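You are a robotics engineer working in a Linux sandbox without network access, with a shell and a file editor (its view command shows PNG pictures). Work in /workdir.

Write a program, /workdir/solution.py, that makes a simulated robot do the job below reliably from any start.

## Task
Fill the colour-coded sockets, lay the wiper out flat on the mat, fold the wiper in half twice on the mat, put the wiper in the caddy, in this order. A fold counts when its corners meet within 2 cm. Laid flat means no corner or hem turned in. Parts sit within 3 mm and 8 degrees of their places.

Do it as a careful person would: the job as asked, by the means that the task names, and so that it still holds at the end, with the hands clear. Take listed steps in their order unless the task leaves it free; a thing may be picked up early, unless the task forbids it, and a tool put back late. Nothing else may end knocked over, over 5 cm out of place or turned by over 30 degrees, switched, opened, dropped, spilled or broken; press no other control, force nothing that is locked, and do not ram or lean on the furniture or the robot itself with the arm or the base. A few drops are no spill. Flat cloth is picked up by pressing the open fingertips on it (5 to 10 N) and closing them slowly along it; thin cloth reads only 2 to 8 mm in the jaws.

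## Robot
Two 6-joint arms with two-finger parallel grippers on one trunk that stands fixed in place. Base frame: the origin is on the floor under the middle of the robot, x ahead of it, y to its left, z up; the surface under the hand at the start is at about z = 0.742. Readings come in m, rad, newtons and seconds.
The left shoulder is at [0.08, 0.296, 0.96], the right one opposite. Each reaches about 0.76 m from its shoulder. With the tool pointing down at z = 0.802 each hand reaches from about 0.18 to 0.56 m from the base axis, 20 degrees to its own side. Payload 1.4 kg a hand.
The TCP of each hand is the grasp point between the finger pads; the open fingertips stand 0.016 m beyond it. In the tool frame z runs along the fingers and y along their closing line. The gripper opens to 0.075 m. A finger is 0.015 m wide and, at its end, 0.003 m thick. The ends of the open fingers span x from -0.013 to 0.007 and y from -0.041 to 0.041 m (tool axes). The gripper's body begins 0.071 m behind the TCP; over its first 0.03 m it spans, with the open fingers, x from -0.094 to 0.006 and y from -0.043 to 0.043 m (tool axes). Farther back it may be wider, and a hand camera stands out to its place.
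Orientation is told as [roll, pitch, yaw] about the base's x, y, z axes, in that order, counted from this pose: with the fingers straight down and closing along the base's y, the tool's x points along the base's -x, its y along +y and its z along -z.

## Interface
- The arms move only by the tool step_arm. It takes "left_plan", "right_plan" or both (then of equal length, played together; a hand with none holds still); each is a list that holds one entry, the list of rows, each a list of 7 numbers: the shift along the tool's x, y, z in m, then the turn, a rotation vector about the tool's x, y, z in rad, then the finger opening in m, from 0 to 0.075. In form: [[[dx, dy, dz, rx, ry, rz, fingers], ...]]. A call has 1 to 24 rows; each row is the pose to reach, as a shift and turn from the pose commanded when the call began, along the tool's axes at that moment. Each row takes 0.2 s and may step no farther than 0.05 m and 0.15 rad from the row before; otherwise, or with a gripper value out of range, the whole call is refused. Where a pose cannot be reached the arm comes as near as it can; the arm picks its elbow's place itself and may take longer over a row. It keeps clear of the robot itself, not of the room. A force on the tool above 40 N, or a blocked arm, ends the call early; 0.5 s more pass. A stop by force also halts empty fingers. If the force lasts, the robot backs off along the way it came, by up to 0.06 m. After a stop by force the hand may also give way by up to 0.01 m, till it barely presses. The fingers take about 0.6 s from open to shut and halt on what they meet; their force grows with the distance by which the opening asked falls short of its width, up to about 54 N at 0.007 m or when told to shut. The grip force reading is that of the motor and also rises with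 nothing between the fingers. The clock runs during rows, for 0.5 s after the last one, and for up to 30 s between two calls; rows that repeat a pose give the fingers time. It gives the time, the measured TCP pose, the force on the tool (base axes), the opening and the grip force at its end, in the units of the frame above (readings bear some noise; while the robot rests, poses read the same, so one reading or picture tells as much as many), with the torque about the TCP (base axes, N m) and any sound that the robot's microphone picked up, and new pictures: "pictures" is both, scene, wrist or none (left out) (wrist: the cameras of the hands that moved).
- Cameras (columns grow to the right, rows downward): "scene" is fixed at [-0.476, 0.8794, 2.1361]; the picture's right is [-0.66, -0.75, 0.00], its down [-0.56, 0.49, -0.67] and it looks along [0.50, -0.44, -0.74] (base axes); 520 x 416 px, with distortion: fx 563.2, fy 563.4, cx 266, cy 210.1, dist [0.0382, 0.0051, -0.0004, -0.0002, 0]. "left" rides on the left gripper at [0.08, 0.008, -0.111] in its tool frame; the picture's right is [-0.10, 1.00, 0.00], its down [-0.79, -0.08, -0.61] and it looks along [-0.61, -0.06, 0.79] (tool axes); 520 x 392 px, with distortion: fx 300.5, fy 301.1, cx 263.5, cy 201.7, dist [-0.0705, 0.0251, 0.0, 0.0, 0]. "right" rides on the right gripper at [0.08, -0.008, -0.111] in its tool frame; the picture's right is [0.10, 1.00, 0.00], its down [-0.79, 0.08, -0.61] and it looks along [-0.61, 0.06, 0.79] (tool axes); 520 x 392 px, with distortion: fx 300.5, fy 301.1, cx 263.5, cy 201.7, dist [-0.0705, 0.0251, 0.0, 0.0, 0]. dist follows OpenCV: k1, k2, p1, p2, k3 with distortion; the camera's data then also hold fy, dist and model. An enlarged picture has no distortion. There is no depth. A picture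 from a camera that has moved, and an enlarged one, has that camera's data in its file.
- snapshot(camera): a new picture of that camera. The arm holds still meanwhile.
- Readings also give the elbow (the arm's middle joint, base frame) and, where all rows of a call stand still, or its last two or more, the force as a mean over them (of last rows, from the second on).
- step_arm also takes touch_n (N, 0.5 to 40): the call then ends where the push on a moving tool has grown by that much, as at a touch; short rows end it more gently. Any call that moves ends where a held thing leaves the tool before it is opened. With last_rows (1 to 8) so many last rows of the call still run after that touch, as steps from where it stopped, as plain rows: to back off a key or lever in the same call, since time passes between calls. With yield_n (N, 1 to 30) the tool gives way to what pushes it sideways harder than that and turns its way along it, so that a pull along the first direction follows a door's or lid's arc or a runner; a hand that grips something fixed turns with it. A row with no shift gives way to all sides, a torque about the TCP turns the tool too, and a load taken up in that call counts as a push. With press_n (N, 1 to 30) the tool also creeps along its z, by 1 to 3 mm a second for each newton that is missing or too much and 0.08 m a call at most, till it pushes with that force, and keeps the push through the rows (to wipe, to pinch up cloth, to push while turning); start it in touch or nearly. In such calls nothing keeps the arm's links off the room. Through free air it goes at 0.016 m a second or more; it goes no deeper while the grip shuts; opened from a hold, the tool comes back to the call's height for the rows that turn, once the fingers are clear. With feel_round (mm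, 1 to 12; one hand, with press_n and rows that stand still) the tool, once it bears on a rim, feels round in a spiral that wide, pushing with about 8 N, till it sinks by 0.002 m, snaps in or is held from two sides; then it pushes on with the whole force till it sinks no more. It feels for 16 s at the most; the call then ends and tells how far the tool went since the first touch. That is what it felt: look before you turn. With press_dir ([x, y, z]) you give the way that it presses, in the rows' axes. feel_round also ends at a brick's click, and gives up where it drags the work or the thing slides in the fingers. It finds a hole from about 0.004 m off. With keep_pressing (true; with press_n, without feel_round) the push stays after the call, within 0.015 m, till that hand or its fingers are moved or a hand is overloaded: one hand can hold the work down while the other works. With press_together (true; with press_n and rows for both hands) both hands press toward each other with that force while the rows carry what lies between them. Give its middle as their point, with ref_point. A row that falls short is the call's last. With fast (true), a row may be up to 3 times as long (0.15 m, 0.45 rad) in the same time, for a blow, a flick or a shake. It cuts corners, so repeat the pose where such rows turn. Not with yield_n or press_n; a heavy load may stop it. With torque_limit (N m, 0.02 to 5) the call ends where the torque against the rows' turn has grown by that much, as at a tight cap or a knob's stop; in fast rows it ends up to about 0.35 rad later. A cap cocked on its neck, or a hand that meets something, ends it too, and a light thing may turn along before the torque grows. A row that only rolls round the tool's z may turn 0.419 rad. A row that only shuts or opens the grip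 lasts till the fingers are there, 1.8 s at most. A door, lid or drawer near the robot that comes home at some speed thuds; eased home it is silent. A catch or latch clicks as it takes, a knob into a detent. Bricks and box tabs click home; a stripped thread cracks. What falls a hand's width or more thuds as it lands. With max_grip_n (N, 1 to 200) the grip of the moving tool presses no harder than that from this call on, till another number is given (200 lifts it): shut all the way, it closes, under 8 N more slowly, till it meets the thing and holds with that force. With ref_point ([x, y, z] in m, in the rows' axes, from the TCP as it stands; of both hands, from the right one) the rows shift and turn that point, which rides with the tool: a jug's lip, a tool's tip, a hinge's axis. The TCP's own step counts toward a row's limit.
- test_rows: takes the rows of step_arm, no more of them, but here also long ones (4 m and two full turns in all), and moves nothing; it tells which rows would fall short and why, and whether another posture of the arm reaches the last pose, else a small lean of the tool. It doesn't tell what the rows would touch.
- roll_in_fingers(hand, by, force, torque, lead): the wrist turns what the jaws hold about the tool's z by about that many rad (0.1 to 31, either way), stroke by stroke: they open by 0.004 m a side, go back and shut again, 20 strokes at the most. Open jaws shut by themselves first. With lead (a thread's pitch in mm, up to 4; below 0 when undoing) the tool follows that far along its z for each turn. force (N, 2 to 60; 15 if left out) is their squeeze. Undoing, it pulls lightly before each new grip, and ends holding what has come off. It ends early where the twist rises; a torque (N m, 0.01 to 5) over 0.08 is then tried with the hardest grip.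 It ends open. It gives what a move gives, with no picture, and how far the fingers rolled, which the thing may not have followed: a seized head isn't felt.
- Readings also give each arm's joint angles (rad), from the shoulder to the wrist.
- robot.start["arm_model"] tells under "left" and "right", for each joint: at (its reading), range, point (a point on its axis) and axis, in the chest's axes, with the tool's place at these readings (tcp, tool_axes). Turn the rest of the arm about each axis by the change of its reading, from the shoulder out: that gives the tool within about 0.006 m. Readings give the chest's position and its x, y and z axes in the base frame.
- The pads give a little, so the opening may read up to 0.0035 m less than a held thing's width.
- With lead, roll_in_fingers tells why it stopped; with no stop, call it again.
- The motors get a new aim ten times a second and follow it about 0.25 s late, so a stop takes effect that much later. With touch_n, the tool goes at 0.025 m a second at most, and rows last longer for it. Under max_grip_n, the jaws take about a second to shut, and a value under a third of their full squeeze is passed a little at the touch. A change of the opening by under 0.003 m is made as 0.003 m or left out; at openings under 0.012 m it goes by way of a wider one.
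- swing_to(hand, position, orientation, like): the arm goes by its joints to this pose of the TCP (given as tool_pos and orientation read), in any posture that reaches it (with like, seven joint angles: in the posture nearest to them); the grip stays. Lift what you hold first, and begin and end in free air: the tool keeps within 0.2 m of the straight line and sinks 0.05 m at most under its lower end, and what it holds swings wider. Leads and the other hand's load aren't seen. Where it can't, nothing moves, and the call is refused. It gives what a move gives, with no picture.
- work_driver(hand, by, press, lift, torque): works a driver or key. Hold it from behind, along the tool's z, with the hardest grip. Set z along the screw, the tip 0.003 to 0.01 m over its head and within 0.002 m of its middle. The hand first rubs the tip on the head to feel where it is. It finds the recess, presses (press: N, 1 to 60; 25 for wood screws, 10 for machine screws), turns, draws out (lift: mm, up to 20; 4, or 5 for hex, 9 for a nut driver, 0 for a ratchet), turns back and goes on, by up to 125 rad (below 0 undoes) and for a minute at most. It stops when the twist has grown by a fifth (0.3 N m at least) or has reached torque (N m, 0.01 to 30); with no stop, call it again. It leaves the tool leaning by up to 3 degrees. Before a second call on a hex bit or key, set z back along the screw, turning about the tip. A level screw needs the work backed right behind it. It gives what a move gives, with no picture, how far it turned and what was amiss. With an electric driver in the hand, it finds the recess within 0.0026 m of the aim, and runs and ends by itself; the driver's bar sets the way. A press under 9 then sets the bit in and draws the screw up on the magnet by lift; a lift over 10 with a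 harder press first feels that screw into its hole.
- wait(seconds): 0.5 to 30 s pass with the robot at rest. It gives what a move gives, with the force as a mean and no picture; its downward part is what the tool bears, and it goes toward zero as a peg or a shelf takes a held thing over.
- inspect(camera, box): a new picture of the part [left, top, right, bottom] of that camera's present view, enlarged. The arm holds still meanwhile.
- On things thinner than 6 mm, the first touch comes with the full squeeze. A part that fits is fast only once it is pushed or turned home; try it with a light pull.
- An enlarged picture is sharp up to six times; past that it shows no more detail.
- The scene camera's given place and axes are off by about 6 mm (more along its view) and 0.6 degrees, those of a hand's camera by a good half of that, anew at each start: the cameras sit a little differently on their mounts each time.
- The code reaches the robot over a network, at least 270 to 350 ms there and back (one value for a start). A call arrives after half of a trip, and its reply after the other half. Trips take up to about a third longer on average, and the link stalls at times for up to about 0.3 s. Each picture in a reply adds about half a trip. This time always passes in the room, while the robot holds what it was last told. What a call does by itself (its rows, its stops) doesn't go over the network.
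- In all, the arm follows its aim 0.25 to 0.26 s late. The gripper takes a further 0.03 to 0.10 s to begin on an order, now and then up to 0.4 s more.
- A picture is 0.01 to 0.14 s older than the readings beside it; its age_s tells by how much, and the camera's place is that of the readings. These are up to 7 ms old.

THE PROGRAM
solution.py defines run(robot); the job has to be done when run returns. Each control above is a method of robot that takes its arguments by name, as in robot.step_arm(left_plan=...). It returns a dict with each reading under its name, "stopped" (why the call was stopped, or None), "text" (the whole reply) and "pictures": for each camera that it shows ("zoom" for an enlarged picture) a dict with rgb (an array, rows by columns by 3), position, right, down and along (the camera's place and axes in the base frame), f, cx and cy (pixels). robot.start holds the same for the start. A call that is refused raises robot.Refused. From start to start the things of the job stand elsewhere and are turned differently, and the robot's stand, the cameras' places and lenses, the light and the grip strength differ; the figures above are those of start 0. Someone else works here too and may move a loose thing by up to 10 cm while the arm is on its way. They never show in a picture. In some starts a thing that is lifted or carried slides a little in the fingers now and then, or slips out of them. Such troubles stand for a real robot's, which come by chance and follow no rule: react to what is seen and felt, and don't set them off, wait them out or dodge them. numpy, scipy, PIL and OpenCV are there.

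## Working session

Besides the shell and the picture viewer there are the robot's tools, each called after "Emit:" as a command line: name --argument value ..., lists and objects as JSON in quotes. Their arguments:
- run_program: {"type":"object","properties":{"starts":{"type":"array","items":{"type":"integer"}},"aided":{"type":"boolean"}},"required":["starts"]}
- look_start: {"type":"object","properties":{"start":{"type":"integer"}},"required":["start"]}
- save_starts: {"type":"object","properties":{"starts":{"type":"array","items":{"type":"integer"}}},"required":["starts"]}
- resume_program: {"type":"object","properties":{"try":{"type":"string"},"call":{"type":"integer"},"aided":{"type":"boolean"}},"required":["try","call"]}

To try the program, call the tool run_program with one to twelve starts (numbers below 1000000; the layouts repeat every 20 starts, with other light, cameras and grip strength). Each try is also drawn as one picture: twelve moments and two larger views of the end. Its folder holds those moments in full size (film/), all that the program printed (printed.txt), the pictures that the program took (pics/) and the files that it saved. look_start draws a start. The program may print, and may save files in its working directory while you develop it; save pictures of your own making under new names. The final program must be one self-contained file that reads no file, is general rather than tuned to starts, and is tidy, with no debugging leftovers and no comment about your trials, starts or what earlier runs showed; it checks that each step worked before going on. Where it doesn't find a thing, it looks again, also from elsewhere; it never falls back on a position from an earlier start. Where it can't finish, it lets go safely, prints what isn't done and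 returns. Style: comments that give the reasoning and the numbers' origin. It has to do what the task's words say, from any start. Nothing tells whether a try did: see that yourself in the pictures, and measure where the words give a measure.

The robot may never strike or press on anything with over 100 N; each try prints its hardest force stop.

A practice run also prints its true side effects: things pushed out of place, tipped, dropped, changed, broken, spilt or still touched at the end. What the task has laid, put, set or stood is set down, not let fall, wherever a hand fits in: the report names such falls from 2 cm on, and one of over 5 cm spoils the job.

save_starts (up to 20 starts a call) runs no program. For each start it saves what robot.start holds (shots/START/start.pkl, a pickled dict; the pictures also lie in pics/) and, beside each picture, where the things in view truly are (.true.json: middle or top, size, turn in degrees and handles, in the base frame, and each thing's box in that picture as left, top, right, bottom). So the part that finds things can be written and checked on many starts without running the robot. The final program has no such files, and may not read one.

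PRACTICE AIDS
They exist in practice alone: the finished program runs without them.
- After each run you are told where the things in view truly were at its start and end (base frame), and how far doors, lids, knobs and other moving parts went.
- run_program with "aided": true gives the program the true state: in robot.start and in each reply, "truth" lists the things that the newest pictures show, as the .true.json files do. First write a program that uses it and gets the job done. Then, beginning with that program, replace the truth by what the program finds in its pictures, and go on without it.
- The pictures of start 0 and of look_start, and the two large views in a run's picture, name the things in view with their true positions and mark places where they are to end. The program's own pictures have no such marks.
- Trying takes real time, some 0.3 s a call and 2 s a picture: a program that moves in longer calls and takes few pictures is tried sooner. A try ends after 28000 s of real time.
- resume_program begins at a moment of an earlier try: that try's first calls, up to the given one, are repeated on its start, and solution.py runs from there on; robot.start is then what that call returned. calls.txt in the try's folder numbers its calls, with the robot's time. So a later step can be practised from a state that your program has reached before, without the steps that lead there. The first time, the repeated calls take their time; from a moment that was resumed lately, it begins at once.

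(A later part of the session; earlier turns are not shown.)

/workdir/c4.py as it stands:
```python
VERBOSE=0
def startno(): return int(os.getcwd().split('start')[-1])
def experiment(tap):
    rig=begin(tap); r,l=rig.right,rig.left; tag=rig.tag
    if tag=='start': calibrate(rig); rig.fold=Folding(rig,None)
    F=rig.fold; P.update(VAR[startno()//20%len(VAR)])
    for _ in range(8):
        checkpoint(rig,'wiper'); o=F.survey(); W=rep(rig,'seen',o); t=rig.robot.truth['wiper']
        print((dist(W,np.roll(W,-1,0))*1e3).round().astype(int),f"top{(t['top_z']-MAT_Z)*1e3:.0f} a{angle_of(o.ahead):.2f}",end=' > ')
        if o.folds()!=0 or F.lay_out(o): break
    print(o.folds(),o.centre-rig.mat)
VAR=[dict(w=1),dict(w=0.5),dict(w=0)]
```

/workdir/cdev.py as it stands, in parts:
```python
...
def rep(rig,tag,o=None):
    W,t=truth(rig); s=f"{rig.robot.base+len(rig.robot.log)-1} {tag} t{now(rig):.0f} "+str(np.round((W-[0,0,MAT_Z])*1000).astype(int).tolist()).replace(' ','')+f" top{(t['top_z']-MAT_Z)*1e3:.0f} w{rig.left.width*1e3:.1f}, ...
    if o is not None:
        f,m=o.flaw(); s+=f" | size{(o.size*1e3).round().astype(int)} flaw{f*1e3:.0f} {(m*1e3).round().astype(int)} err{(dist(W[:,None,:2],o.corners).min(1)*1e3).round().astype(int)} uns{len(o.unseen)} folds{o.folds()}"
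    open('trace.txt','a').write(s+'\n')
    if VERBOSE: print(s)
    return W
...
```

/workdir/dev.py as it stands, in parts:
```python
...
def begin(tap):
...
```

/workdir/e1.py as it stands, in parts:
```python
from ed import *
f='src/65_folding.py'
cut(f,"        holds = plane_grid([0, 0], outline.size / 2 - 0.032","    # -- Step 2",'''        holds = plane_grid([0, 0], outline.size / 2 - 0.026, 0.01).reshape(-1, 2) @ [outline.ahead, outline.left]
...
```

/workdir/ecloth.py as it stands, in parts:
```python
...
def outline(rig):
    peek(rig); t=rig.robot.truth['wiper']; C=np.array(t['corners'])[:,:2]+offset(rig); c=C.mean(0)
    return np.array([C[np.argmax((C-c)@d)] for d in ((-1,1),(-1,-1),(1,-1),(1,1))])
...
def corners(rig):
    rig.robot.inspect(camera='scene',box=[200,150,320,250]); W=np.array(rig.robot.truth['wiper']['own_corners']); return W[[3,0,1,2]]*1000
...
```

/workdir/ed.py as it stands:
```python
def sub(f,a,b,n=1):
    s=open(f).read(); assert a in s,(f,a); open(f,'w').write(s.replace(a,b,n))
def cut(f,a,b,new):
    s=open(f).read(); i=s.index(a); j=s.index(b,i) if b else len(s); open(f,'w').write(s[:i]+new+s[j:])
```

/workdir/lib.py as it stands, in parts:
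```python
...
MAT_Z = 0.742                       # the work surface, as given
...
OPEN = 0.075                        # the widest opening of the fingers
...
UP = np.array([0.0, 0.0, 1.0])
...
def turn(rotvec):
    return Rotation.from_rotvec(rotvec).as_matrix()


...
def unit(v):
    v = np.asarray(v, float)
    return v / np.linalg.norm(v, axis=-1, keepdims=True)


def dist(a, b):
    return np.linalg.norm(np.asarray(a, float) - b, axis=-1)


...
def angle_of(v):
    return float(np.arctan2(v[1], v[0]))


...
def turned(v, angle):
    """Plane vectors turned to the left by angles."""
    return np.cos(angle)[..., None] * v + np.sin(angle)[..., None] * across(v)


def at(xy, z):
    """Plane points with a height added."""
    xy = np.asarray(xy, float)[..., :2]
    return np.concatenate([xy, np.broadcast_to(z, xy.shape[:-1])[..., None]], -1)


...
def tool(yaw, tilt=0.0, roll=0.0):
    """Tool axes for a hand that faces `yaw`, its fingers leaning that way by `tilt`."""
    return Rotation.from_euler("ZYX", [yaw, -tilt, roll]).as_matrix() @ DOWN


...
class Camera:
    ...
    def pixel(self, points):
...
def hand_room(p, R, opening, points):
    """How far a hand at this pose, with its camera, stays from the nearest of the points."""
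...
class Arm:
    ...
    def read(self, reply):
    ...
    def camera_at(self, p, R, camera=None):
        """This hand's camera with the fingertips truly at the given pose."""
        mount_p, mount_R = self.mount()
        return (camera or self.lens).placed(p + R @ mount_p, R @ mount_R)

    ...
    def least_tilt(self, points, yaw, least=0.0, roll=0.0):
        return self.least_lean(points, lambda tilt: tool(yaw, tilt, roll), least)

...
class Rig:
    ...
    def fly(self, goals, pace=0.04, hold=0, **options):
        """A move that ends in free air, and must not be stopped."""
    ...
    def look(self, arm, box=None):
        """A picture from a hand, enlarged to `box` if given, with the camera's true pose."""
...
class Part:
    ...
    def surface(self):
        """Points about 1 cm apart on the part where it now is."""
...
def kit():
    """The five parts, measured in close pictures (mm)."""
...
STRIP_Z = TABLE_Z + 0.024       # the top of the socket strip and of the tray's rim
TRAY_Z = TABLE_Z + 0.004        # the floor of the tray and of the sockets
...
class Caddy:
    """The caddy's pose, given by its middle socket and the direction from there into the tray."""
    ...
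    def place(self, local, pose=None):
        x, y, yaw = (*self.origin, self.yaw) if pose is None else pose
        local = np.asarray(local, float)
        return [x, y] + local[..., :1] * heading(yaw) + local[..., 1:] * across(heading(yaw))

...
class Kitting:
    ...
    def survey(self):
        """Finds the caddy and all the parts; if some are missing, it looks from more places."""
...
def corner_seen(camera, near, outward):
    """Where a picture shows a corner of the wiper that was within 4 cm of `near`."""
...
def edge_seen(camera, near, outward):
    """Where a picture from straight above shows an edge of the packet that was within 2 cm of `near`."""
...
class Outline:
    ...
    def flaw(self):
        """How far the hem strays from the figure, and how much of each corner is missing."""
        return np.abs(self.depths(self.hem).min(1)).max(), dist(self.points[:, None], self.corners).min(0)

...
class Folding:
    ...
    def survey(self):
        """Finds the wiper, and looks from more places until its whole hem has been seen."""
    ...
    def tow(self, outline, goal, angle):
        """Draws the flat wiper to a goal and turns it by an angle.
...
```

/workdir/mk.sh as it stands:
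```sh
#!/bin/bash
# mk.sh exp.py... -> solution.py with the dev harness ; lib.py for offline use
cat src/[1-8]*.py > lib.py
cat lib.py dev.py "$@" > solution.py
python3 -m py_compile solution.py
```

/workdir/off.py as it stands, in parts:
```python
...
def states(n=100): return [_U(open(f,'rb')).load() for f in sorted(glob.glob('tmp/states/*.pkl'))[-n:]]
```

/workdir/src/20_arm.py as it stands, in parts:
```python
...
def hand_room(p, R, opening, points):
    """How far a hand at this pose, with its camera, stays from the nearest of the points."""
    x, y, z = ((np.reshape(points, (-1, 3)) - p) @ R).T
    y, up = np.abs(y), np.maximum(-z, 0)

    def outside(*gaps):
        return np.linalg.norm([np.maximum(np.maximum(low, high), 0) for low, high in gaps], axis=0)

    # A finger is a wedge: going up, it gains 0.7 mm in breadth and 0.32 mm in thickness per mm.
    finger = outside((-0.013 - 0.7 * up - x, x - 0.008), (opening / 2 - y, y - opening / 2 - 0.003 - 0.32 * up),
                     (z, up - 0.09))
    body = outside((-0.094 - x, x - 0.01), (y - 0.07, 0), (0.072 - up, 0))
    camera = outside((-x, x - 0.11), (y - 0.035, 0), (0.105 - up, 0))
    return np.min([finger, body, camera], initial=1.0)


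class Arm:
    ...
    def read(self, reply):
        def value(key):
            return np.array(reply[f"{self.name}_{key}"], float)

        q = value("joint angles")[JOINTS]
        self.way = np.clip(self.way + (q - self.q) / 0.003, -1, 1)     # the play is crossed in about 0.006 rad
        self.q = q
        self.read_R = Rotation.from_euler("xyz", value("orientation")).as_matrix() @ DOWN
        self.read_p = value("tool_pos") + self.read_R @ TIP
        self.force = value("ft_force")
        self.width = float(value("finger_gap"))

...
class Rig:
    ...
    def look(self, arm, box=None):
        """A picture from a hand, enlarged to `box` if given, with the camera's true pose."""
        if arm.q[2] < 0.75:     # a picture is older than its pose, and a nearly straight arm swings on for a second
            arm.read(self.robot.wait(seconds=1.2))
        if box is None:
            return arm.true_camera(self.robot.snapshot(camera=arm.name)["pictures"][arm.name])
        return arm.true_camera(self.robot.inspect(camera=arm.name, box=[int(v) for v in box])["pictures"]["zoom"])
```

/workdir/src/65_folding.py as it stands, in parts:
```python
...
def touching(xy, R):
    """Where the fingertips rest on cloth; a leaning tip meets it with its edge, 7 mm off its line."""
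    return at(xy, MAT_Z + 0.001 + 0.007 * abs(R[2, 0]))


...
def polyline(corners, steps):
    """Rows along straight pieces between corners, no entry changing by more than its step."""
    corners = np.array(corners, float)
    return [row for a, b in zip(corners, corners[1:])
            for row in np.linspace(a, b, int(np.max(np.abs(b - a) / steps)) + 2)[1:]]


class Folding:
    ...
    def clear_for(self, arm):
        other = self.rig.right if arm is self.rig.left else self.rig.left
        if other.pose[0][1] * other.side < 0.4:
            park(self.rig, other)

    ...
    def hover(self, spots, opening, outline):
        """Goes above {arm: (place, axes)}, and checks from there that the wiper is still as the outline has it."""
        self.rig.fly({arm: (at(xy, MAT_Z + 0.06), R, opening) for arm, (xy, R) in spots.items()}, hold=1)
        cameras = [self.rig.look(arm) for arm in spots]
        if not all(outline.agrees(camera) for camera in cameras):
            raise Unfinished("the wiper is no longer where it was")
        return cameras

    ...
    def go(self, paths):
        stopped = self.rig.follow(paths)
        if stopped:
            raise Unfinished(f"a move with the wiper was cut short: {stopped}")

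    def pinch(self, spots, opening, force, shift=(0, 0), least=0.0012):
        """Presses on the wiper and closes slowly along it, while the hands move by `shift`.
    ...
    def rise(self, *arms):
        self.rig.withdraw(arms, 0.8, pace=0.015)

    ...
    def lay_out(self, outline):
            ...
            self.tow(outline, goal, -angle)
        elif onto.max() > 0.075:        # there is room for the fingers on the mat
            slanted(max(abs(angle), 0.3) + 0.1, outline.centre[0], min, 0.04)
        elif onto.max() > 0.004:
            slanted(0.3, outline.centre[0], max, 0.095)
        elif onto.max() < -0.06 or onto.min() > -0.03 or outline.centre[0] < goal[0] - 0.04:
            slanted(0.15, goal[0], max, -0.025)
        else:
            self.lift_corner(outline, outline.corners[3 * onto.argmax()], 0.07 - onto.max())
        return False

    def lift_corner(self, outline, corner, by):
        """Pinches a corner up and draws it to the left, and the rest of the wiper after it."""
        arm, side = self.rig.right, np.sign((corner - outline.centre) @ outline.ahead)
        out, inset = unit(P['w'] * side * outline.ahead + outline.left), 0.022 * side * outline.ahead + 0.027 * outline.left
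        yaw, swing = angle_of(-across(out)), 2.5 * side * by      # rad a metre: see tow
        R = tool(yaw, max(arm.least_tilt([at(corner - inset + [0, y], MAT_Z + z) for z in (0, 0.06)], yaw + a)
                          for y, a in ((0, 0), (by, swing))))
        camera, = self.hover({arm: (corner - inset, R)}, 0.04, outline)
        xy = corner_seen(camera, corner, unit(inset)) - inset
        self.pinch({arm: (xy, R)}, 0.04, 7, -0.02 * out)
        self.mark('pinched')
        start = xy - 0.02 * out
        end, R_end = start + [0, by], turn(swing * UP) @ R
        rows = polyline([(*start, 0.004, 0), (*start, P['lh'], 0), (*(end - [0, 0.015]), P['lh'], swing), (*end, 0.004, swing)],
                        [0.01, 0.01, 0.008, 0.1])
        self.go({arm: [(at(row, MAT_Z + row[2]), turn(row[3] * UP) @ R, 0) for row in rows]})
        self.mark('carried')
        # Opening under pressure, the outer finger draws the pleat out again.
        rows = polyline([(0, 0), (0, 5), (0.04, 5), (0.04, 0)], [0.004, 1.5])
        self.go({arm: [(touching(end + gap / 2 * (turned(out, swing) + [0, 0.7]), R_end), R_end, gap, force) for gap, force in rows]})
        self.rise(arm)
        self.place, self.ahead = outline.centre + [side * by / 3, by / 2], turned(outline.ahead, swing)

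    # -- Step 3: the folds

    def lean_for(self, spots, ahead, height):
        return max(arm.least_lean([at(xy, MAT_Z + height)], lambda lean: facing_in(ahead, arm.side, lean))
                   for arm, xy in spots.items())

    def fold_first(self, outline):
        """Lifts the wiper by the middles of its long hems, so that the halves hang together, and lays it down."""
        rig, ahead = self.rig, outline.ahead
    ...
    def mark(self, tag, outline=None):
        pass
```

```bash
cd /workdir && cat > t27.py <<'E'
from off import *
# when did things move (truth), per run
for r in sum([sorted(glob.glob(f'runs/{a}*')) for a in sys.argv[2:]],[]):
    try: L=pickle.load(open(r+'/log.pkl','rb'))
    except Exception: continue
    last=None; pos=None
    for i,(n,k,o) in enumerate(L):
        if 'left_tool_pos' in o: pos=o['left_tool_pos'],o['right_tool_pos'],o['time_s']
        for t in o.get('truth') or []:
            if t['name']==sys.argv[1] and 'centre' in t:
                c=np.array(t['centre'][:2])
                if last is not None and dist(c,last[0])>0.01: print(r,last[1],'->',i,last[0],c,t.get('turn_deg',t.get('turn')),last[2],pos)
                last=c,i,pos
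E
python3 t27.py caddy 0; python3 - <<'E'
import pickle
L=pickle.load(open('/workdir/runs/095_start18/log.pkl','rb'))
for i in range(336,377):
    n,k,o=L[i]; print(i,n,o.get('time_s'),o.get('left_tool_pos'),[ (t['centre'],) for t in o.get('truth') or [] if t['name']=='caddy' and 'centre' in t])
E
```

```text
runs/095_start18 365 -> 366 [0.61  0.325] [0.605 0.364] None ([0.6483, 0.086, 0.769], [0.284, -0.4272, 0.9467], 606.7) ([0.6405, 0.2638, 0.7862], [0.284, -0.4271, 0.9467], 611.8)
runs/095_start18 367 -> 368 [0.605 0.364] [0.582 0.448] None ([0.6405, 0.2638, 0.7862], [0.284, -0.4271, 0.9467], 611.8) ([0.6488, 0.3627, 0.7792], [0.2836, -0.4272, 0.9467], 615.1)
runs/095_start18 369 -> 370 [0.582 0.448] [0.58 0.46] None ([0.6488, 0.3627, 0.7792], [0.2836, -0.4272, 0.9467], 615.1) ([0.6494, 0.3647, 0.7808], [0.2836, -0.4272, 0.9467], 617.7)
336 step_arm 563.2 [0.2194, 0.3022, 0.9649] [([0.61, 0.325, 0.752],)]
337 snapshot None None [([0.61, 0.325, 0.752],)]
338 step_arm 565.7 [0.3274, 0.3722, 0.9653] [([0.61, 0.325, 0.752],)]
339 snapshot None None [([0.61, 0.325, 0.752],)]
340 step_arm 568.0 [0.4084, 0.3038, 0.9571] [([0.61, 0.325, 0.752],)]
341 snapshot None None [([0.61, 0.325, 0.752],)]
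342 wait 570.1 [0.4085, 0.3038, 0.9571] [([0.61, 0.325, 0.752],)]
343 step_arm 572.0 [0.2904, 0.4219, 0.9466] [([0.61, 0.325, 0.752],)]
344 step_arm 573.4 [0.2902, 0.4218, 0.9466] [([0.61, 0.325, 0.752],)]
345 snapshot None None [([0.61, 0.325, 0.752],)]
346 inspect None None [([0.61, 0.325, 0.752],)]
347 step_arm 577.1 [0.2901, 0.4218, 0.9466] [([0.61, 0.325, 0.752],)]
348 snapshot None None [([0.61, 0.325, 0.752],)]
349 step_arm 579.2 [0.2901, 0.4218, 0.9465] [([0.61, 0.325, 0.752],)]
350 step_arm 581.1 [0.29, 0.4218, 0.9465] [([0.61, 0.325, 0.752],)]
351 step_arm 583.3 [0.2899, 0.4219, 0.9465] [([0.61, 0.325, 0.752],)]
352 step_arm 584.8 [0.2899, 0.4218, 0.9465] [([0.61, 0.325, 0.752],)]
353 step_arm 586.6 [0.2899, 0.4218, 0.9465] [([0.61, 0.325, 0.752],)]
354 wait 587.9 [0.2899, 0.4217, 0.9465] [([0.61, 0.325, 0.752],)]
355 step_arm 590.3 [0.2899, 0.4219, 0.9463] [([0.61, 0.325, 0.752],)]
356 snapshot None None [([0.61, 0.325, 0.752],)]
357 inspect None None [([0.61, 0.325, 0.752],)]
358 step_arm 594.7 [0.2898, 0.422, 0.9467] [([0.61, 0.325, 0.752],)]
359 step_arm 598.5 [0.6432, 0.1043, 0.8177] [([0.61, 0.325, 0.752],)]
360 snapshot None None [([0.61, 0.325, 0.752],)]
361 step_arm 600.6 [0.6435, 0.0943, 0.7774] [([0.61, 0.325, 0.752],)]
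362 step_arm 602.5 [0.6414, 0.0959, 0.76] [([0.61, 0.325, 0.752],)]
363 step_arm 605.4 [0.6454, 0.0876, 0.7637] [([0.61, 0.325, 0.752],)]
364 step_arm 606.7 [0.6483, 0.086, 0.769] [([0.61, 0.325, 0.752],)]
365 inspect None None [([0.61, 0.325, 0.752],)]
366 step_arm 611.8 [0.6405, 0.2638, 0.7862] [([0.605, 0.364, 0.752],)]
367 inspect None None [([0.605, 0.364, 0.752],)]
368 step_arm 615.1 [0.6488, 0.3627, 0.7792] [([0.582, 0.448, 0.752],)]
369 inspect None None [([0.582, 0.448, 0.752],)]
370 step_arm 617.7 [0.6494, 0.3647, 0.7808] [([0.58, 0.46, 0.752],)]
371 step_arm 619.6 [0.6476, 0.3621, 0.8042] [([0.58, 0.46, 0.752],)]
372 wait 621.1 [0.6476, 0.3634, 0.8041] [([0.58, 0.46, 0.752],)]
373 step_arm 623.4 [0.5203, 0.3308, 0.9737] [([0.58, 0.46, 0.752],)]
374 wait 625.5 [0.5203, 0.3308, 0.9739] [([0.58, 0.46, 0.752],)]
375 snapshot None None [([0.58, 0.46, 0.752],)]
376 inspect None None [([0.58, 0.46, 0.752],)]
```

```bash
cd /workdir && cat > t28.py <<'E'
from off import *
S=[s for s in states(60)]
rig=S[-1][0]; arm=rig.left
for mx,my in ((.42,-.12),(.47,-.12),(.47,-.02),(.52,-.12),(.52,-.02),(.57,-.02)):
    c=Caddy(); c.origin=np.array([mx-.092,my+.345]); pts=[]
    for k in range(-2,3):
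        p=kit()[-1]; p.foot,p.axis=at(c.place([0,k*.04]),TRAY_Z),UP; pts.append(p.surface())
    pts=np.concatenate(pts); line=''
    for along in (.125,.14,.155,.17,.185,.2):
        s,e=c.place([along,-.22]),c.place([along,.063])
        tilt=arm.least_tilt([at(xy,z) for xy in (s-[0,.02],e) for z in (MAT_Z,MAT_Z+.06)],0)
        room=min(hand_room(at(c.place([along,y]),z),tool(0,tilt),.03,pts) for y,z in ((-.1,STRIP_Z+.01),(-.05,STRIP_Z+.01),(0,STRIP_Z),(.04,TRAY_Z+.012),(.07,TRAY_Z+.006)))
        line+=f' | {along} t{tilt:.2f} r{room*1e3:.0f}'
    print(mx,my,line)
E
python3 t28.py; python3 - <<'E'
import pickle
L=pickle.load(open('/workdir/runs/095_start18/log.pkl','rb'))
for i in (364,366,368): print(L[i][2]['left_orientation'],L[i][2]['left_ft_force'])
E
```

```text
0.42 -0.12  | 0.125 t0.15 r9 | 0.14 t0.15 r16 | 0.155 t0.22 r21 | 0.17 t0.30 r27 | 0.185 t0.38 r31 | 0.2 t0.38 r45
0.47 -0.12  | 0.125 t0.30 r0 | 0.14 t0.38 r0 | 0.155 t0.45 r0 | 0.17 t0.45 r7 | 0.185 t0.53 r9 | 0.2 t0.60 r9
0.47 -0.02  | 0.125 t0.07 r19 | 0.14 t0.15 r16 | 0.155 t0.22 r21 | 0.17 t0.22 r36 | 0.185 t0.30 r41 | 0.2 t0.38 r45
0.52 -0.12  | 0.125 t0.53 r0 | 0.14 t0.53 r0 | 0.155 t0.60 r0 | 0.17 t0.70 r0 | 0.185 t0.70 r0 | 0.2 t0.70 r0
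0.52 -0.02  | 0.125 t0.30 r0 | 0.14 t0.30 r0 | 0.155 t0.38 r3 | 0.17 t0.45 r7 | 0.185 t0.53 r9 | 0.2 t0.53 r22
0.57 -0.02  | 0.125 t0.45 r0 | 0.14 t0.53 r0 | 0.155 t0.60 r0 | 0.17 t0.60 r0 | 0.185 t0.70 r0 | 0.2 t0.70 r0
[-0.098, -0.724, -0.042] [-0.4, -0.7, 1.4]
[-0.075, -0.716, -0.022] [4.8, -3.6, -1.0]
[-0.075, -0.756, -0.031] [3.7, -3.7, 1.5]
```

View /workdir/runs/095_start18/film.png

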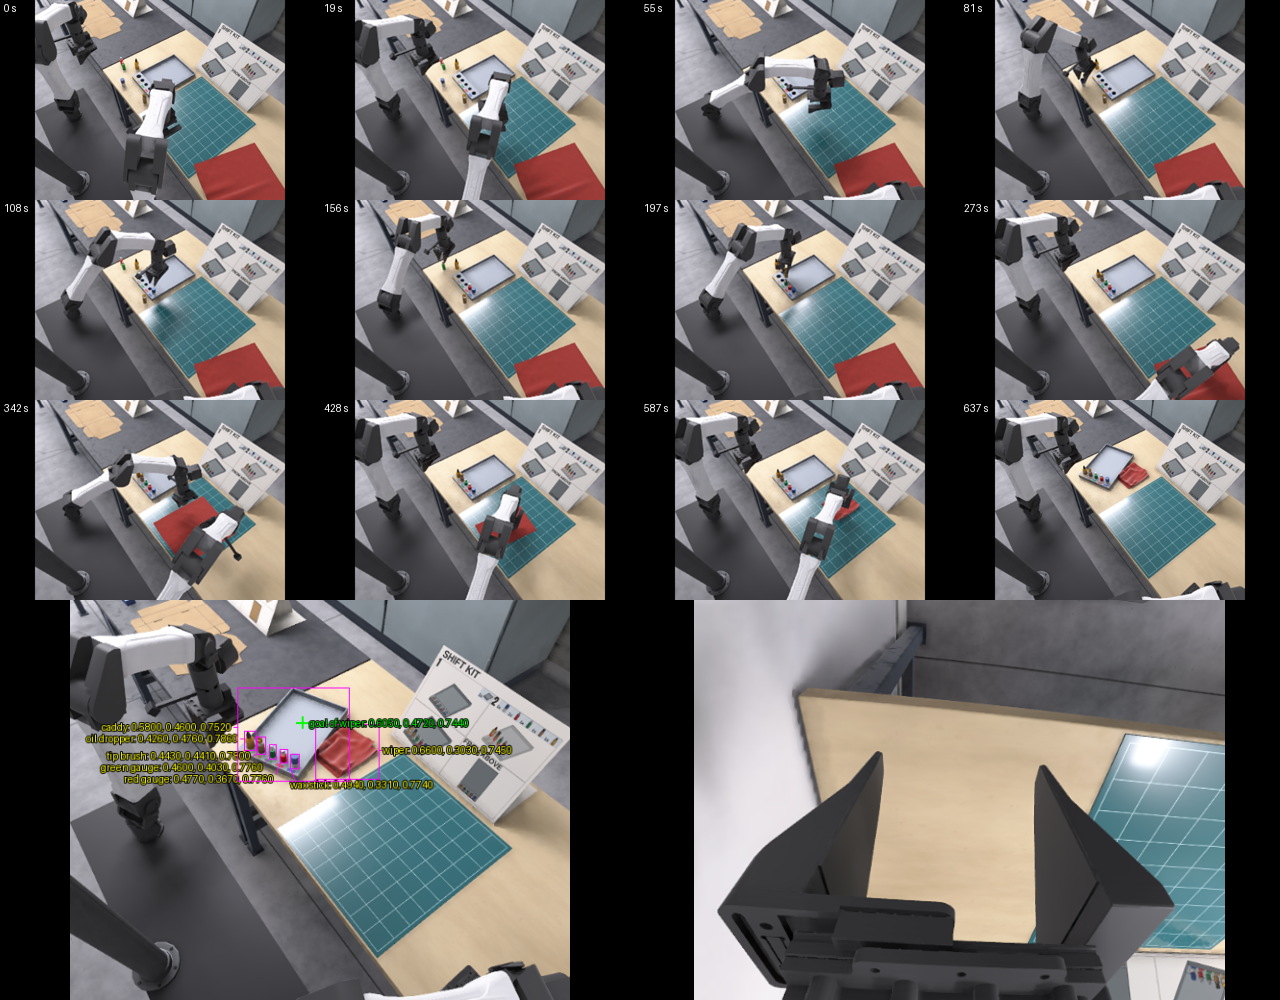

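```bash
cd /workdir && cat > x2.py <<'E'
def experiment(tap):
    rig=begin(tap); r,l=rig.right,rig.left
    rig.fly({r:(np.array([0.36,-0.25,0.95]),tool(0.9,0.4),OPEN)})
    rig.fly({l:(np.array([0.42,0.1,0.85]),tool(0),0.01),r:(np.array([0.36,-0.12,0.93]),tool(1.57,0.75),OPEN)},hold=2)
    c=rig.look(r); p,R=l.pose; im=cv2.resize(c.rgb,None,fx=2,fy=2,interpolation=cv2.INTER_CUBIC)
    for x in np.arange(-0.1,0.141,0.02):
        for up in np.arange(0.06,0.221,0.02):
            q=c.pixel(p+R@[x,0,-up])*2+0.5; cv2.circle(im,(int(q[0]),int(q[1])),2 if abs(x)>1e-6 and abs(up-0.1)>1e-6 else 4,(255,0,255),-1)
    q=c.pixel(l.camera_at(p,R).p)*2; cv2.circle(im,(int(q[0]),int(q[1])),4,(0,255,0),-1)
    cv2.imwrite('/workdir/tmp/a.png',im[::-1,::-1,::-1])
E
./mk.sh cdev.py x2.py; python3 - <<'E'
import pickle
for s in (3,14,16,6):
    L=pickle.load(open(f'/workdir/runs/095_start{s}/log.pkl','rb')); T=open(f'/workdir/runs/095_start{s}/trace.txt').read().split('\n'); n=[int(t.split()[0]) for t in T if ' in t' in t][0]
    o=L[n-1][2]; print(s,o['left_tool_pos'],o['left_orientation'],[(t['name'][:3],t['centre'][:2]) for t in L[n][2]['truth'] if 'centre' in t and t['name'] in('oil dropper','caddy')])
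E
```

```text
3 [0.5901, 0.2807, 0.7799] [-0.03, -0.766, 0.033] [('oil', [0.426, 0.308]), ('cad', [0.56, 0.225])]
14 [0.5444, 0.3862, 0.772] [0.021, -0.274, -0.035] [('oil', [0.377, 0.405]), ('cad', [0.51, 0.325])]
16 [0.5885, 0.333, 0.7641] [-0.016, -0.571, 0.003] [('oil', [0.427, 0.355]), ('cad', [0.56, 0.275])]
6 [0.4931, 0.2856, 0.77] [0.011, -0.286, 0.022] [('oil', [0.327, 0.305]), ('cad', [0.46, 0.225])]
```

Emit:
resume_program --try "096_start32" --call 58 --aided true

```text
start 32: the program ran to its end; ended at 97 s after 6 calls; force stops 0; side effects: none; picture: runs/098_start32/film.png
truly, at the start (base frame, m): oil dropper middle [0.37, 0.428, 0.782], turned -7.0 degrees; tip brush middle [0.31, 0.383, 0.776], turned -170.0 degrees; green gauge middle [0.318, 0.448, 0.773], turned -103.0 degrees; red gauge middle [0.246, 0.38, 0.773], turned 104.0 degrees; wax stick middle [0.295, 0.314, 0.771], turned -47.0 degrees; wiper middle [0.513, -0.455, 0.741], its own corners [[0.334, -0.343, 0.742], [0.362, -0.609, 0.742], [0.698, -0.572, 0.741], [0.663, -0.296, 0.741]], 99% lying open; mat top [0.47, -0.07, 0.742], turned -90.0 degrees; caddy top [0.538, 0.275, 0.744], turned -90.0 degrees; caddy middle [0.51, 0.275, 0.752], turned -90.0 degrees
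truly, at the end (base frame, m): oil dropper middle [0.37, 0.428, 0.782], turned -7.0 degrees; tip brush middle [0.31, 0.383, 0.776], turned -170.0 degrees; green gauge middle [0.318, 0.448, 0.773], turned -103.0 degrees; red gauge middle [0.246, 0.38, 0.773], turned 104.0 degrees; wax stick middle [0.295, 0.314, 0.771], turned -47.0 degrees; wiper middle [0.544, -0.39, 0.741], its own corners [[0.341, -0.321, 0.742], [0.437, -0.579, 0.742], [0.751, -0.459, 0.741], [0.653, -0.202, 0.743]], 100% lying open; mat top [0.47, -0.07, 0.742], turned -90.0 degrees; caddy top [0.538, 0.275, 0.744], turned -90.0 degrees; caddy middle [0.51, 0.275, 0.752], turned -90.0 degrees; leaflet middle [0.819, 0.01, 0.873], turned -90.0 degrees
loose state wiper
```

View /workdir/tmp/a.png

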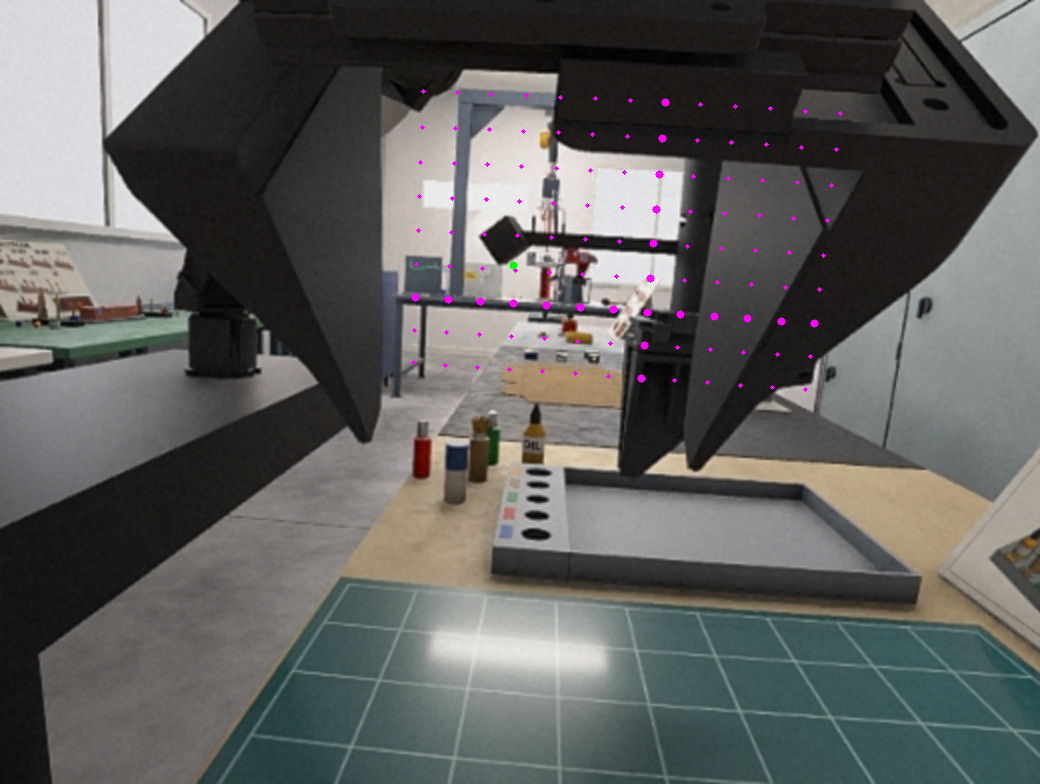

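```bash
cd /workdir && python3 - <<'E'
from ed import *
sub('src/20_arm.py',"camera = outside((-x, x - 0.11), (y - 0.035, 0), (0.105 - up, 0))","camera = outside((-x, x - 0.1), (y - 0.025, 0), (0.12 - up, 0))")
sub('src/20_arm.py',"        self.q = q\n","        self.stretched = min(self.q[2], q[2]) < 0.75\n        self.q = q\n")
sub('src/20_arm.py',"if arm.q[2] < 0.75:     # a picture is older than its pose, and a nearly straight arm swings on for a second","if arm.stretched:       # a move to or from a nearly straight elbow leaves the wrist swinging for a second")
E
./mk.sh cdev.py c4.py; cat > t28.py <<'E'
from off import *
S=[s for s in states(60)]
rig=S[-1][0]; arm=rig.left
for mx,my in ((.42,-.12),(.47,-.12),(.47,-.02),(.52,-.12),(.52,-.07),(.52,-.02),(.57,-.02)):
    c=Caddy(); c.origin=np.array([mx-.092,my+.345]); pts=[]
    for k,p in zip(range(-2,3),kit()):
        p.foot,p.axis=at(c.place([0,k*.04]),TRAY_Z),UP; pts.append(p.surface())
    pts=np.concatenate(pts); line=''
    for along in (.128,.14,.155,.17,.185,.195):
        s,e=c.place([along,-.18]),c.place([along,.055])
        tilt=arm.least_tilt([at(xy,z) for xy in (s-[0,.012],e) for z in (MAT_Z,MAT_Z+.04)],0)
        room=min(hand_room(at(c.place([along,y]),z),tool(0,tilt),.03,pts) for y,z in ((-.1,STRIP_Z+.01),(-.05,STRIP_Z+.01),(0,STRIP_Z),(.04,TRAY_Z+.012),(.07,TRAY_Z+.006)))
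        line+=f' | {along} t{tilt:.2f} r{room*1e3:.0f}'
    print(mx,my,line)
E
python3 t28.py
```

```text
0.42 -0.12  | 0.128 t0.00 r49 | 0.14 t0.00 r56 | 0.155 t0.07 r55 | 0.17 t0.15 r57 | 0.185 t0.22 r59 | 0.195 t0.22 r68
0.47 -0.12  | 0.128 t0.15 r27 | 0.14 t0.22 r21 | 0.155 t0.30 r22 | 0.17 t0.38 r26 | 0.185 t0.38 r40 | 0.195 t0.45 r39
0.47 -0.02  | 0.128 t0.00 r49 | 0.14 t0.07 r45 | 0.155 t0.15 r44 | 0.17 t0.15 r57 | 0.185 t0.22 r59 | 0.195 t0.30 r58
0.52 -0.12  | 0.128 t0.38 r0 | 0.14 t0.45 r0 | 0.155 t0.45 r3 | 0.17 t0.53 r6 | 0.185 t0.60 r6 | 0.195 t0.60 r15
0.52 -0.07  | 0.128 t0.30 r7 | 0.14 t0.30 r9 | 0.155 t0.38 r13 | 0.17 t0.45 r17 | 0.185 t0.53 r19 | 0.195 t0.53 r27
0.52 -0.02  | 0.128 t0.22 r17 | 0.14 t0.22 r21 | 0.155 t0.30 r22 | 0.17 t0.38 r26 | 0.185 t0.45 r30 | 0.195 t0.45 r39
0.57 -0.02  | 0.128 t0.38 r0 | 0.14 t0.45 r0 | 0.155 t0.53 r0 | 0.17 t0.53 r6 | 0.185 t0.60 r6 | 0.195 t0.70 r0
```

```bash
cd /workdir && grep CP runs/096_start12/trace.txt | tail -1; cat > x3.py <<'E'
def experiment(tap):
    rig=begin(tap); F=rig.fold
    def see():
        o=F.survey(); W=rep(rig,'seen',o); print((dist(W,np.roll(W,-1,0))*1e3).round().astype(int),np.round(np.r_[o.flaw()]*1e3)); return o
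    o=see(); d=unit(o.corners[o.flaw()[1].argmax()]-o.centre); c=o.centre
    F.tow(o,c-0.055*d,0); o=see(); F.tow(o,c,0); see()
E
./mk.sh cdev.py x3.py
```

```text
CP wiper 93
```

Emit:
resume_program --try "096_start12" --call 95 --aided true

```text
start 12: the program ran to its end; ended at 199 s after 41 calls; force stops 0; side effects: none; picture: runs/099_start12/film.png
truly, at the start (base frame, m): oil dropper middle [0.37, 0.428, 0.782], turned -7.0 degrees; tip brush middle [0.31, 0.383, 0.776], turned -170.0 degrees; green gauge middle [0.318, 0.448, 0.773], turned -103.0 degrees; red gauge middle [0.246, 0.38, 0.773], turned 104.0 degrees; wax stick middle [0.295, 0.314, 0.771], turned -47.0 degrees; wiper middle [0.513, -0.455, 0.741], its own corners [[0.334, -0.343, 0.742], [0.362, -0.609, 0.742], [0.698, -0.572, 0.741], [0.663, -0.296, 0.741]], 99% lying open; mat top [0.47, -0.07, 0.742], turned -90.0 degrees; caddy top [0.538, 0.275, 0.744], turned -90.0 degrees; caddy middle [0.51, 0.275, 0.752], turned -90.0 degrees
truly, at the end (base frame, m): oil dropper middle [0.37, 0.428, 0.782], turned -7.0 degrees; tip brush middle [0.31, 0.383, 0.776], turned -170.0 degrees; green gauge middle [0.318, 0.448, 0.773], turned -103.0 degrees; red gauge middle [0.246, 0.38, 0.773], turned 104.0 degrees; wax stick middle [0.295, 0.314, 0.771], turned -47.0 degrees; wiper middle [0.483, -0.112, 0.743], its own corners [[0.323, 0.029, 0.744], [0.31, -0.246, 0.744], [0.647, -0.256, 0.743], [0.641, 0.007, 0.743]], 100% lying open; mat top [0.47, -0.07, 0.742], turned -90.0 degrees; caddy top [0.538, 0.275, 0.744], turned -90.0 degrees; caddy middle [0.51, 0.275, 0.752], turned -90.0 degrees; leaflet middle [0.819, 0.01, 0.873], turned -90.0 degrees
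loose state wiper
101 seen t151 [[317,40,2],[305,-236,2],[638,-248,1],[634,14,1]] top6 w75.0,75.0 | size[333 277] flaw13 [ 5  4  3 18] err[ 3  2  3 23] uns0 folds0
[276 333 262 318] [13.  5.  4.  3. 18.]
102 tow [-0.141 -0.112] [-0.044 -0.034]*1.00 a0.00 gives0.00 t151 [[317,40,2],[305,-236,2],[638,-248,1],[634,14,1]] top6 w75.0,75.0
116 seen t171 [[278,10,2],[263,-267,2],[602,-276,1],[594,-13,1]] top5 w75.0,75.0 | size[336 276] flaw11 [ 3  4  2 15] err[ 3  1  2 22] uns0 folds0
[277 339 263 317] [11.  3.  4.  2. 15.]
117 tow [0.108 0.088] [0.039 0.031]*1.00 a0.00 gives0.00 t171 [[278,10,2],[263,-267,2],[602,-276,1],[594,-13,1]] top5 w75.0,75.0
133 seen t198 [[312,34,2],[299,-241,2],[636,-251,1],[630,12,1]] top5 w75.0,74.8 | size[337 277] flaw11 [ 3  3  3 16] err[ 3  1  1 26] uns0 folds0
[275 337 263 319] [11.  3.  3.  3. 16.]
```

```bash
cd /workdir && cat > e2.py <<'E'
from ed import *
f='src/65_folding.py'
cut(f,"    def lift_corner","    # -- Step 3",'''    def lift_corner(self, arm, outline, corner, inset, height, by):
        """Pinches the wiper up at an inset from a corner, and lays it down again `by` farther to the left."""
        end, side = np.sign((corner - outline.centre) @ np.c_[outline.ahead, outline.left])
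        out, hem = side * outline.left, corner - end * inset[0] * outline.ahead
        yaw, swing = angle_of(outline.ahead), 2.5 * end * max(side * by, 0)      # rad a metre: see tow
        R = tool(yaw, max(arm.least_tilt([at(hem - inset[1] * out + [0, y], MAT_Z + z) for z in (0, 0.06)], yaw + a)
                          for y, a in ((0, 0), (by, swing))))
        self.clear_for(arm)
        camera, = self.hover({arm: (hem - inset[1] * out, R)}, 0.04, outline)
        xy = edge_seen(camera, hem - end * 0.012 * outline.ahead, out) + end * 0.012 * outline.ahead - inset[1] * out
        self.pinch({arm: (xy, R)}, 0.04, 7, -0.02 * out)
        self.mark('pinched')
        start = xy - 0.02 * out
        goal, R_goal = start + [0, by], turn(swing * UP) @ R
        rows = polyline([(*start, 0.004, 0), (*start, height, 0), (*(goal - [0, np.copysign(0.015, by)]), height, swing),
                         (*goal, 0.004, swing)], [0.01, 0.01, 0.008, 0.1])
        self.go({arm: [(at(row, MAT_Z + row[2]), turn(row[3] * UP) @ R, 0) for row in rows]})
        self.mark('carried')
        # Opening under pressure, the outer finger draws the pleat out again; the hand moves on to take up slack.
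        rows = polyline([(0, 0), (0, 5), (0.04, 5), (0.04, 0)], [0.004, 1.5])
        self.go({arm: [(touching(goal + gap / 2 * (turned(out, swing) + [0, 0.7 * side]), R_goal), R_goal, gap, force)
                       for gap, force in rows]})
        self.rise(arm)
        self.place, self.ahead = outline.centre + [swing / 8, by / 2], turned(outline.ahead, swing)

''')
sub(f,"self.lift_corner(outline, outline.corners[3 * onto.argmax()], 0.07 - onto.max())","self.lift_corner(self.rig.right, outline, outline.corners[3 * onto.argmax()], (0.022, 0.027), 0.024, 0.07 - onto.max())")
E
python3 e2.py; cat > x3.py <<'E'
def experiment(tap):
    rig=begin(tap); F=rig.fold
    def see():
        o=F.survey(); W=rep(rig,'seen',o); print((dist(W,np.roll(W,-1,0))*1e3).round().astype(int),np.round(np.r_[o.flaw()]*1e3)); return o
    o=see(); F.lift_corner(rig.left,o,o.corners[3],(0.045,0.04),0.05,-0.012); see()
E
./mk.sh cdev.py x3.py
```

```text
(no output)
```

Emit:
resume_program --try "096_start12" --call 95 --aided true

```text
start 12: the program ran to its end; ended at 155 s after 10 calls; force stops 0; side effects: none; picture: runs/100_start12/film.png
truly, at the start (base frame, m): oil dropper middle [0.37, 0.428, 0.782], turned -7.0 degrees; tip brush middle [0.31, 0.383, 0.776], turned -170.0 degrees; green gauge middle [0.318, 0.448, 0.773], turned -103.0 degrees; red gauge middle [0.246, 0.38, 0.773], turned 104.0 degrees; wax stick middle [0.295, 0.314, 0.771], turned -47.0 degrees; wiper middle [0.513, -0.455, 0.741], its own corners [[0.334, -0.343, 0.742], [0.362, -0.609, 0.742], [0.698, -0.572, 0.741], [0.663, -0.296, 0.741]], 99% lying open; mat top [0.47, -0.07, 0.742], turned -90.0 degrees; caddy top [0.538, 0.275, 0.744], turned -90.0 degrees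; caddy middle [0.51, 0.275, 0.752], turned -90.0 degrees
truly, at the end (base frame, m): oil dropper middle [0.37, 0.428, 0.782], turned -7.0 degrees; tip brush middle [0.31, 0.383, 0.776], turned -170.0 degrees; green gauge middle [0.318, 0.448, 0.773], turned -103.0 degrees; red gauge middle [0.246, 0.38, 0.773], turned 104.0 degrees; wax stick middle [0.295, 0.314, 0.771], turned -47.0 degrees; wiper middle [0.488, -0.108, 0.743], its own corners [[0.328, 0.035, 0.744], [0.316, -0.241, 0.744], [0.649, -0.253, 0.743], [0.645, 0.009, 0.743]], 100% lying open; mat top [0.47, -0.07, 0.742], turned -90.0 degrees; caddy middle [0.51, 0.275, 0.752], turned -90.0 degrees
loose state wiper
101 seen t151 [[317,40,2],[305,-236,2],[638,-248,1],[634,14,1]] top6 w75.0,75.0 | size[334 277] flaw12 [ 5  3  3 17] err[ 3  1  3 24] uns0 folds0
[276 333 262 318] [12.  5.  3.  3. 17.]
Traceback (most recent call last):
  File "solution.py", line 554, in fly
    stopped = self.move(goals, pace, hold, **options)
  File "solution.py", line 550, in move
    return self.follow(self.line(goals, pace, hold), **options)
           ~~~~~~~~~~~^^^^^^^^^^^^^^^^^^^^^^^^^^^^^^^^^^^^^^^^^
  File "solution.py", line 508, in follow
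    raise Unfinished(f"the {arm.name} hand can't reach {np.round(p, 3)}")
<run_path>.Unfinished: the left hand can't reach [ 0.605 -0.007  0.802]
```

```bash
cd /workdir && cat > e2.py <<'E'
from ed import *
f='src/65_folding.py'
cut(f,"    def lift_corner","    # -- Step 3",'''    def lift_corner(self, outline, corner, height, by):
        """Pinches a corner up, and lays it down again `by` farther out to its side."""
        arm, (end, side) = self.rig.right, np.sign((corner - outline.centre) @ np.c_[outline.ahead, outline.left])
        out, swing = side * outline.left, 2.5 * end * side * max(by, 0)       # rad a metre: see tow
        inset, travel, yaw = 0.022 * end * outline.ahead + 0.027 * out, np.array([0, side]), angle_of(outline.ahead)
        R = tool(yaw, max(arm.least_tilt([at(corner - inset + k * by * travel, MAT_Z + z) for z in (0, 0.06)], yaw + k * swing)
                          for k in (0, 1)))
        camera, = self.hover({arm: (corner - inset, R)}, 0.04, outline)
        xy = corner_seen(camera, corner, unit(inset)) - inset
        self.pinch({arm: (xy, R)}, 0.04, 7, -0.02 * out)
        self.mark('pinched')
        start = xy - 0.02 * out
        goal, R_goal = start + by * travel, turn(swing * UP) @ R
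        rows = polyline([(*start, 0.004, 0), (*start, height, 0), (*(goal - np.sign(by) * 0.015 * travel), height, swing),
                         (*goal, 0.004, swing)], [0.01, 0.01, 0.008, 0.1])
        self.go({arm: [(at(row, MAT_Z + row[2]), turn(row[3] * UP) @ R, 0) for row in rows]})
        self.mark('carried')
        # Opening under pressure, the outer finger draws the pleat out again; the hand moves on to take up slack.
        rows = polyline([(0, 0), (0, 5), (0.04, 5), (0.04, 0)], [0.004, 1.5])
        self.go({arm: [(touching(goal + gap / 2 * (turned(out, swing) + 0.7 * travel), R_goal), R_goal, gap, force)
                       for gap, force in rows]})
        self.rise(arm)
        self.place, self.ahead = outline.centre + [swing / 8, side * by / 2], turned(outline.ahead, swing)

''')
sub(f,"self.lift_corner(self.rig.right, outline, outline.corners[3 * onto.argmax()], (0.022, 0.027), 0.024, 0.07 - onto.max())","self.lift_corner(outline, outline.corners[3 * onto.argmax()], 0.024, 0.07 - onto.max())")
E
python3 e2.py; cat > x3.py <<'E'
def experiment(tap):
    rig=begin(tap); F=rig.fold
    def see():
        o=F.survey(); W=rep(rig,'seen',o); print((dist(W,np.roll(W,-1,0))*1e3).round().astype(int),np.round(np.r_[o.flaw()]*1e3)); return o
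    o=see(); F.lift_corner(o,o.corners[3],0.04,-0.008); see()
E
./mk.sh cdev.py x3.py; grep CP runs/096_start12/trace.txt
```

```text
CP wiper 39
CP wiper 61
CP wiper 77
CP wiper 93
```

Emit:
resume_program --try "096_start12" --call 62 --aided true

```text
start 12: the program ran to its end; ended at 115 s after 14 calls; force stops 0; side effects: none; picture: runs/101_start12/film.png
truly, at the start (base frame, m): oil dropper middle [0.37, 0.428, 0.782], turned -7.0 degrees; tip brush middle [0.31, 0.383, 0.776], turned -170.0 degrees; green gauge middle [0.318, 0.448, 0.773], turned -103.0 degrees; red gauge middle [0.246, 0.38, 0.773], turned 104.0 degrees; wax stick middle [0.295, 0.314, 0.771], turned -47.0 degrees; wiper middle [0.513, -0.455, 0.741], its own corners [[0.334, -0.343, 0.742], [0.362, -0.609, 0.742], [0.698, -0.572, 0.741], [0.663, -0.296, 0.741]], 99% lying open; mat top [0.47, -0.07, 0.742], turned -90.0 degrees; caddy top [0.538, 0.275, 0.744], turned -90.0 degrees; caddy middle [0.51, 0.275, 0.752], turned -90.0 degrees
truly, at the end (base frame, m): oil dropper middle [0.37, 0.428, 0.782], turned -7.0 degrees; tip brush middle [0.31, 0.383, 0.776], turned -170.0 degrees; green gauge middle [0.318, 0.448, 0.773], turned -103.0 degrees; red gauge middle [0.246, 0.38, 0.773], turned 104.0 degrees; wax stick middle [0.295, 0.314, 0.771], turned -47.0 degrees; wiper middle [0.546, -0.387, 0.741], its own corners [[0.344, -0.316, 0.742], [0.436, -0.576, 0.742], [0.751, -0.459, 0.741], [0.647, -0.217, 0.743]], 100% lying open; mat top [0.47, -0.07, 0.742], turned -90.0 degrees; caddy top [0.538, 0.275, 0.744], turned -90.0 degrees; caddy middle [0.51, 0.275, 0.752], turned -90.0 degrees; leaflet middle [0.819, 0.01, 0.873], turned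 -90.0 degrees
loose state wiper
103 seen t108 [[333,-311,0],[425,-571,0],[740,-454,-1],[636,-212,1]] top5 w75.0,75.0 | size[338 274] flaw11 [ 3  3  2 15] err[ 3  2  4 24] uns0 folds0
[276 336 263 319] [11.  3.  3.  2. 15.]
Traceback (most recent call last):
  File "solution.py", line 554, in fly
    stopped = self.move(goals, pace, hold, **options)
  File "solution.py", line 550, in move
    return self.follow(self.line(goals, pace, hold), **options)
           ~~~~~~~~~~~^^^^^^^^^^^^^^^^^^^^^^^^^^^^^^^^^^^^^^^^^
  File "solution.py", line 508, in follow
    raise Unfinished(f"the {arm.name} hand can't reach {np.round(p, 3)}")
<run_path>.Unfinished: the right hand can't reach [ 0.65  -0.222  0.758]
```

```bash
cd /workdir && sed -i 's/    o=see(); F.lift_corner/    o=see(); F.tow(o,o.centre+[-0.06,0.01],0); o=see(); F.lift_corner/' x3.py && ./mk.sh cdev.py x3.py
```

```text
(no output)
```

Emit:
resume_program --try "096_start12" --call 62 --aided true

```text
start 12: the program ran to its end; ended at 160 s after 44 calls; force stops 0; side effects: none; picture: runs/102_start12/film.png
truly, at the start (base frame, m): oil dropper middle [0.37, 0.428, 0.782], turned -7.0 degrees; tip brush middle [0.31, 0.383, 0.776], turned -170.0 degrees; green gauge middle [0.318, 0.448, 0.773], turned -103.0 degrees; red gauge middle [0.246, 0.38, 0.773], turned 104.0 degrees; wax stick middle [0.295, 0.314, 0.771], turned -47.0 degrees; wiper middle [0.513, -0.455, 0.741], its own corners [[0.334, -0.343, 0.742], [0.362, -0.609, 0.742], [0.698, -0.572, 0.741], [0.663, -0.296, 0.741]], 99% lying open; mat top [0.47, -0.07, 0.742], turned -90.0 degrees; caddy top [0.538, 0.275, 0.744], turned -90.0 degrees; caddy middle [0.51, 0.275, 0.752], turned -90.0 degrees
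truly, at the end (base frame, m): oil dropper middle [0.37, 0.428, 0.782], turned -7.0 degrees; tip brush middle [0.31, 0.383, 0.776], turned -170.0 degrees; green gauge middle [0.318, 0.448, 0.773], turned -103.0 degrees; red gauge middle [0.246, 0.38, 0.773], turned 104.0 degrees; wax stick middle [0.295, 0.314, 0.771], turned -47.0 degrees; wiper middle [0.494, -0.372, 0.742], its own corners [[0.293, -0.299, 0.742], [0.385, -0.561, 0.742], [0.701, -0.441, 0.741], [0.591, -0.206, 0.743]], 100% lying open; mat top [0.47, -0.07, 0.742], turned -90.0 degrees; caddy middle [0.51, 0.275, 0.752], turned -90.0 degrees
loose state wiper
103 seen t108 [[333,-311,0],[425,-571,0],[740,-454,-1],[636,-212,1]] top5 w75.0,75.0 | size[336 274] flaw10 [ 4  2  2 14] err[ 3  3  2 23] uns0 folds0
[276 336 263 319] [10.  4.  2.  2. 14.]
104 tow [-0.142  0.079] [-0.06  0.01]*1.00 a0.00 gives-0.00 t108 [[333,-311,0],[425,-571,0],[740,-454,-1],[636,-212,1]] top5 w75.0,75.0
118 seen t128 [[277,-300,0],[367,-563,0],[684,-447,-1],[582,-207,1]] top5 w75.0,75.0 | size[337 273] flaw10 [ 4  4  2 15] err[ 4  3  3 24] uns0 folds0
[278 338 261 319] [10.  4.  4.  2. 15.]
125 pinched t140 [[278,-298,0],[375,-559,0],[688,-432,-1],[589,-229,1]] top19 w75.0,2.2
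127 carried t144 [[281,-295,0],[374,-557,0],[689,-435,-1],[594,-244,1]] top24 w75.0,2.2
136 seen t158 [[282,-294,0],[374,-556,0],[690,-436,-1],[580,-201,1]] top9 w75.0,75.0 | size[335 272] flaw10 [ 4  4  1 15] err[ 4  1  2 24] uns0 folds0
[278 338 259 312] [10.  4.  4.  1. 15.]
```

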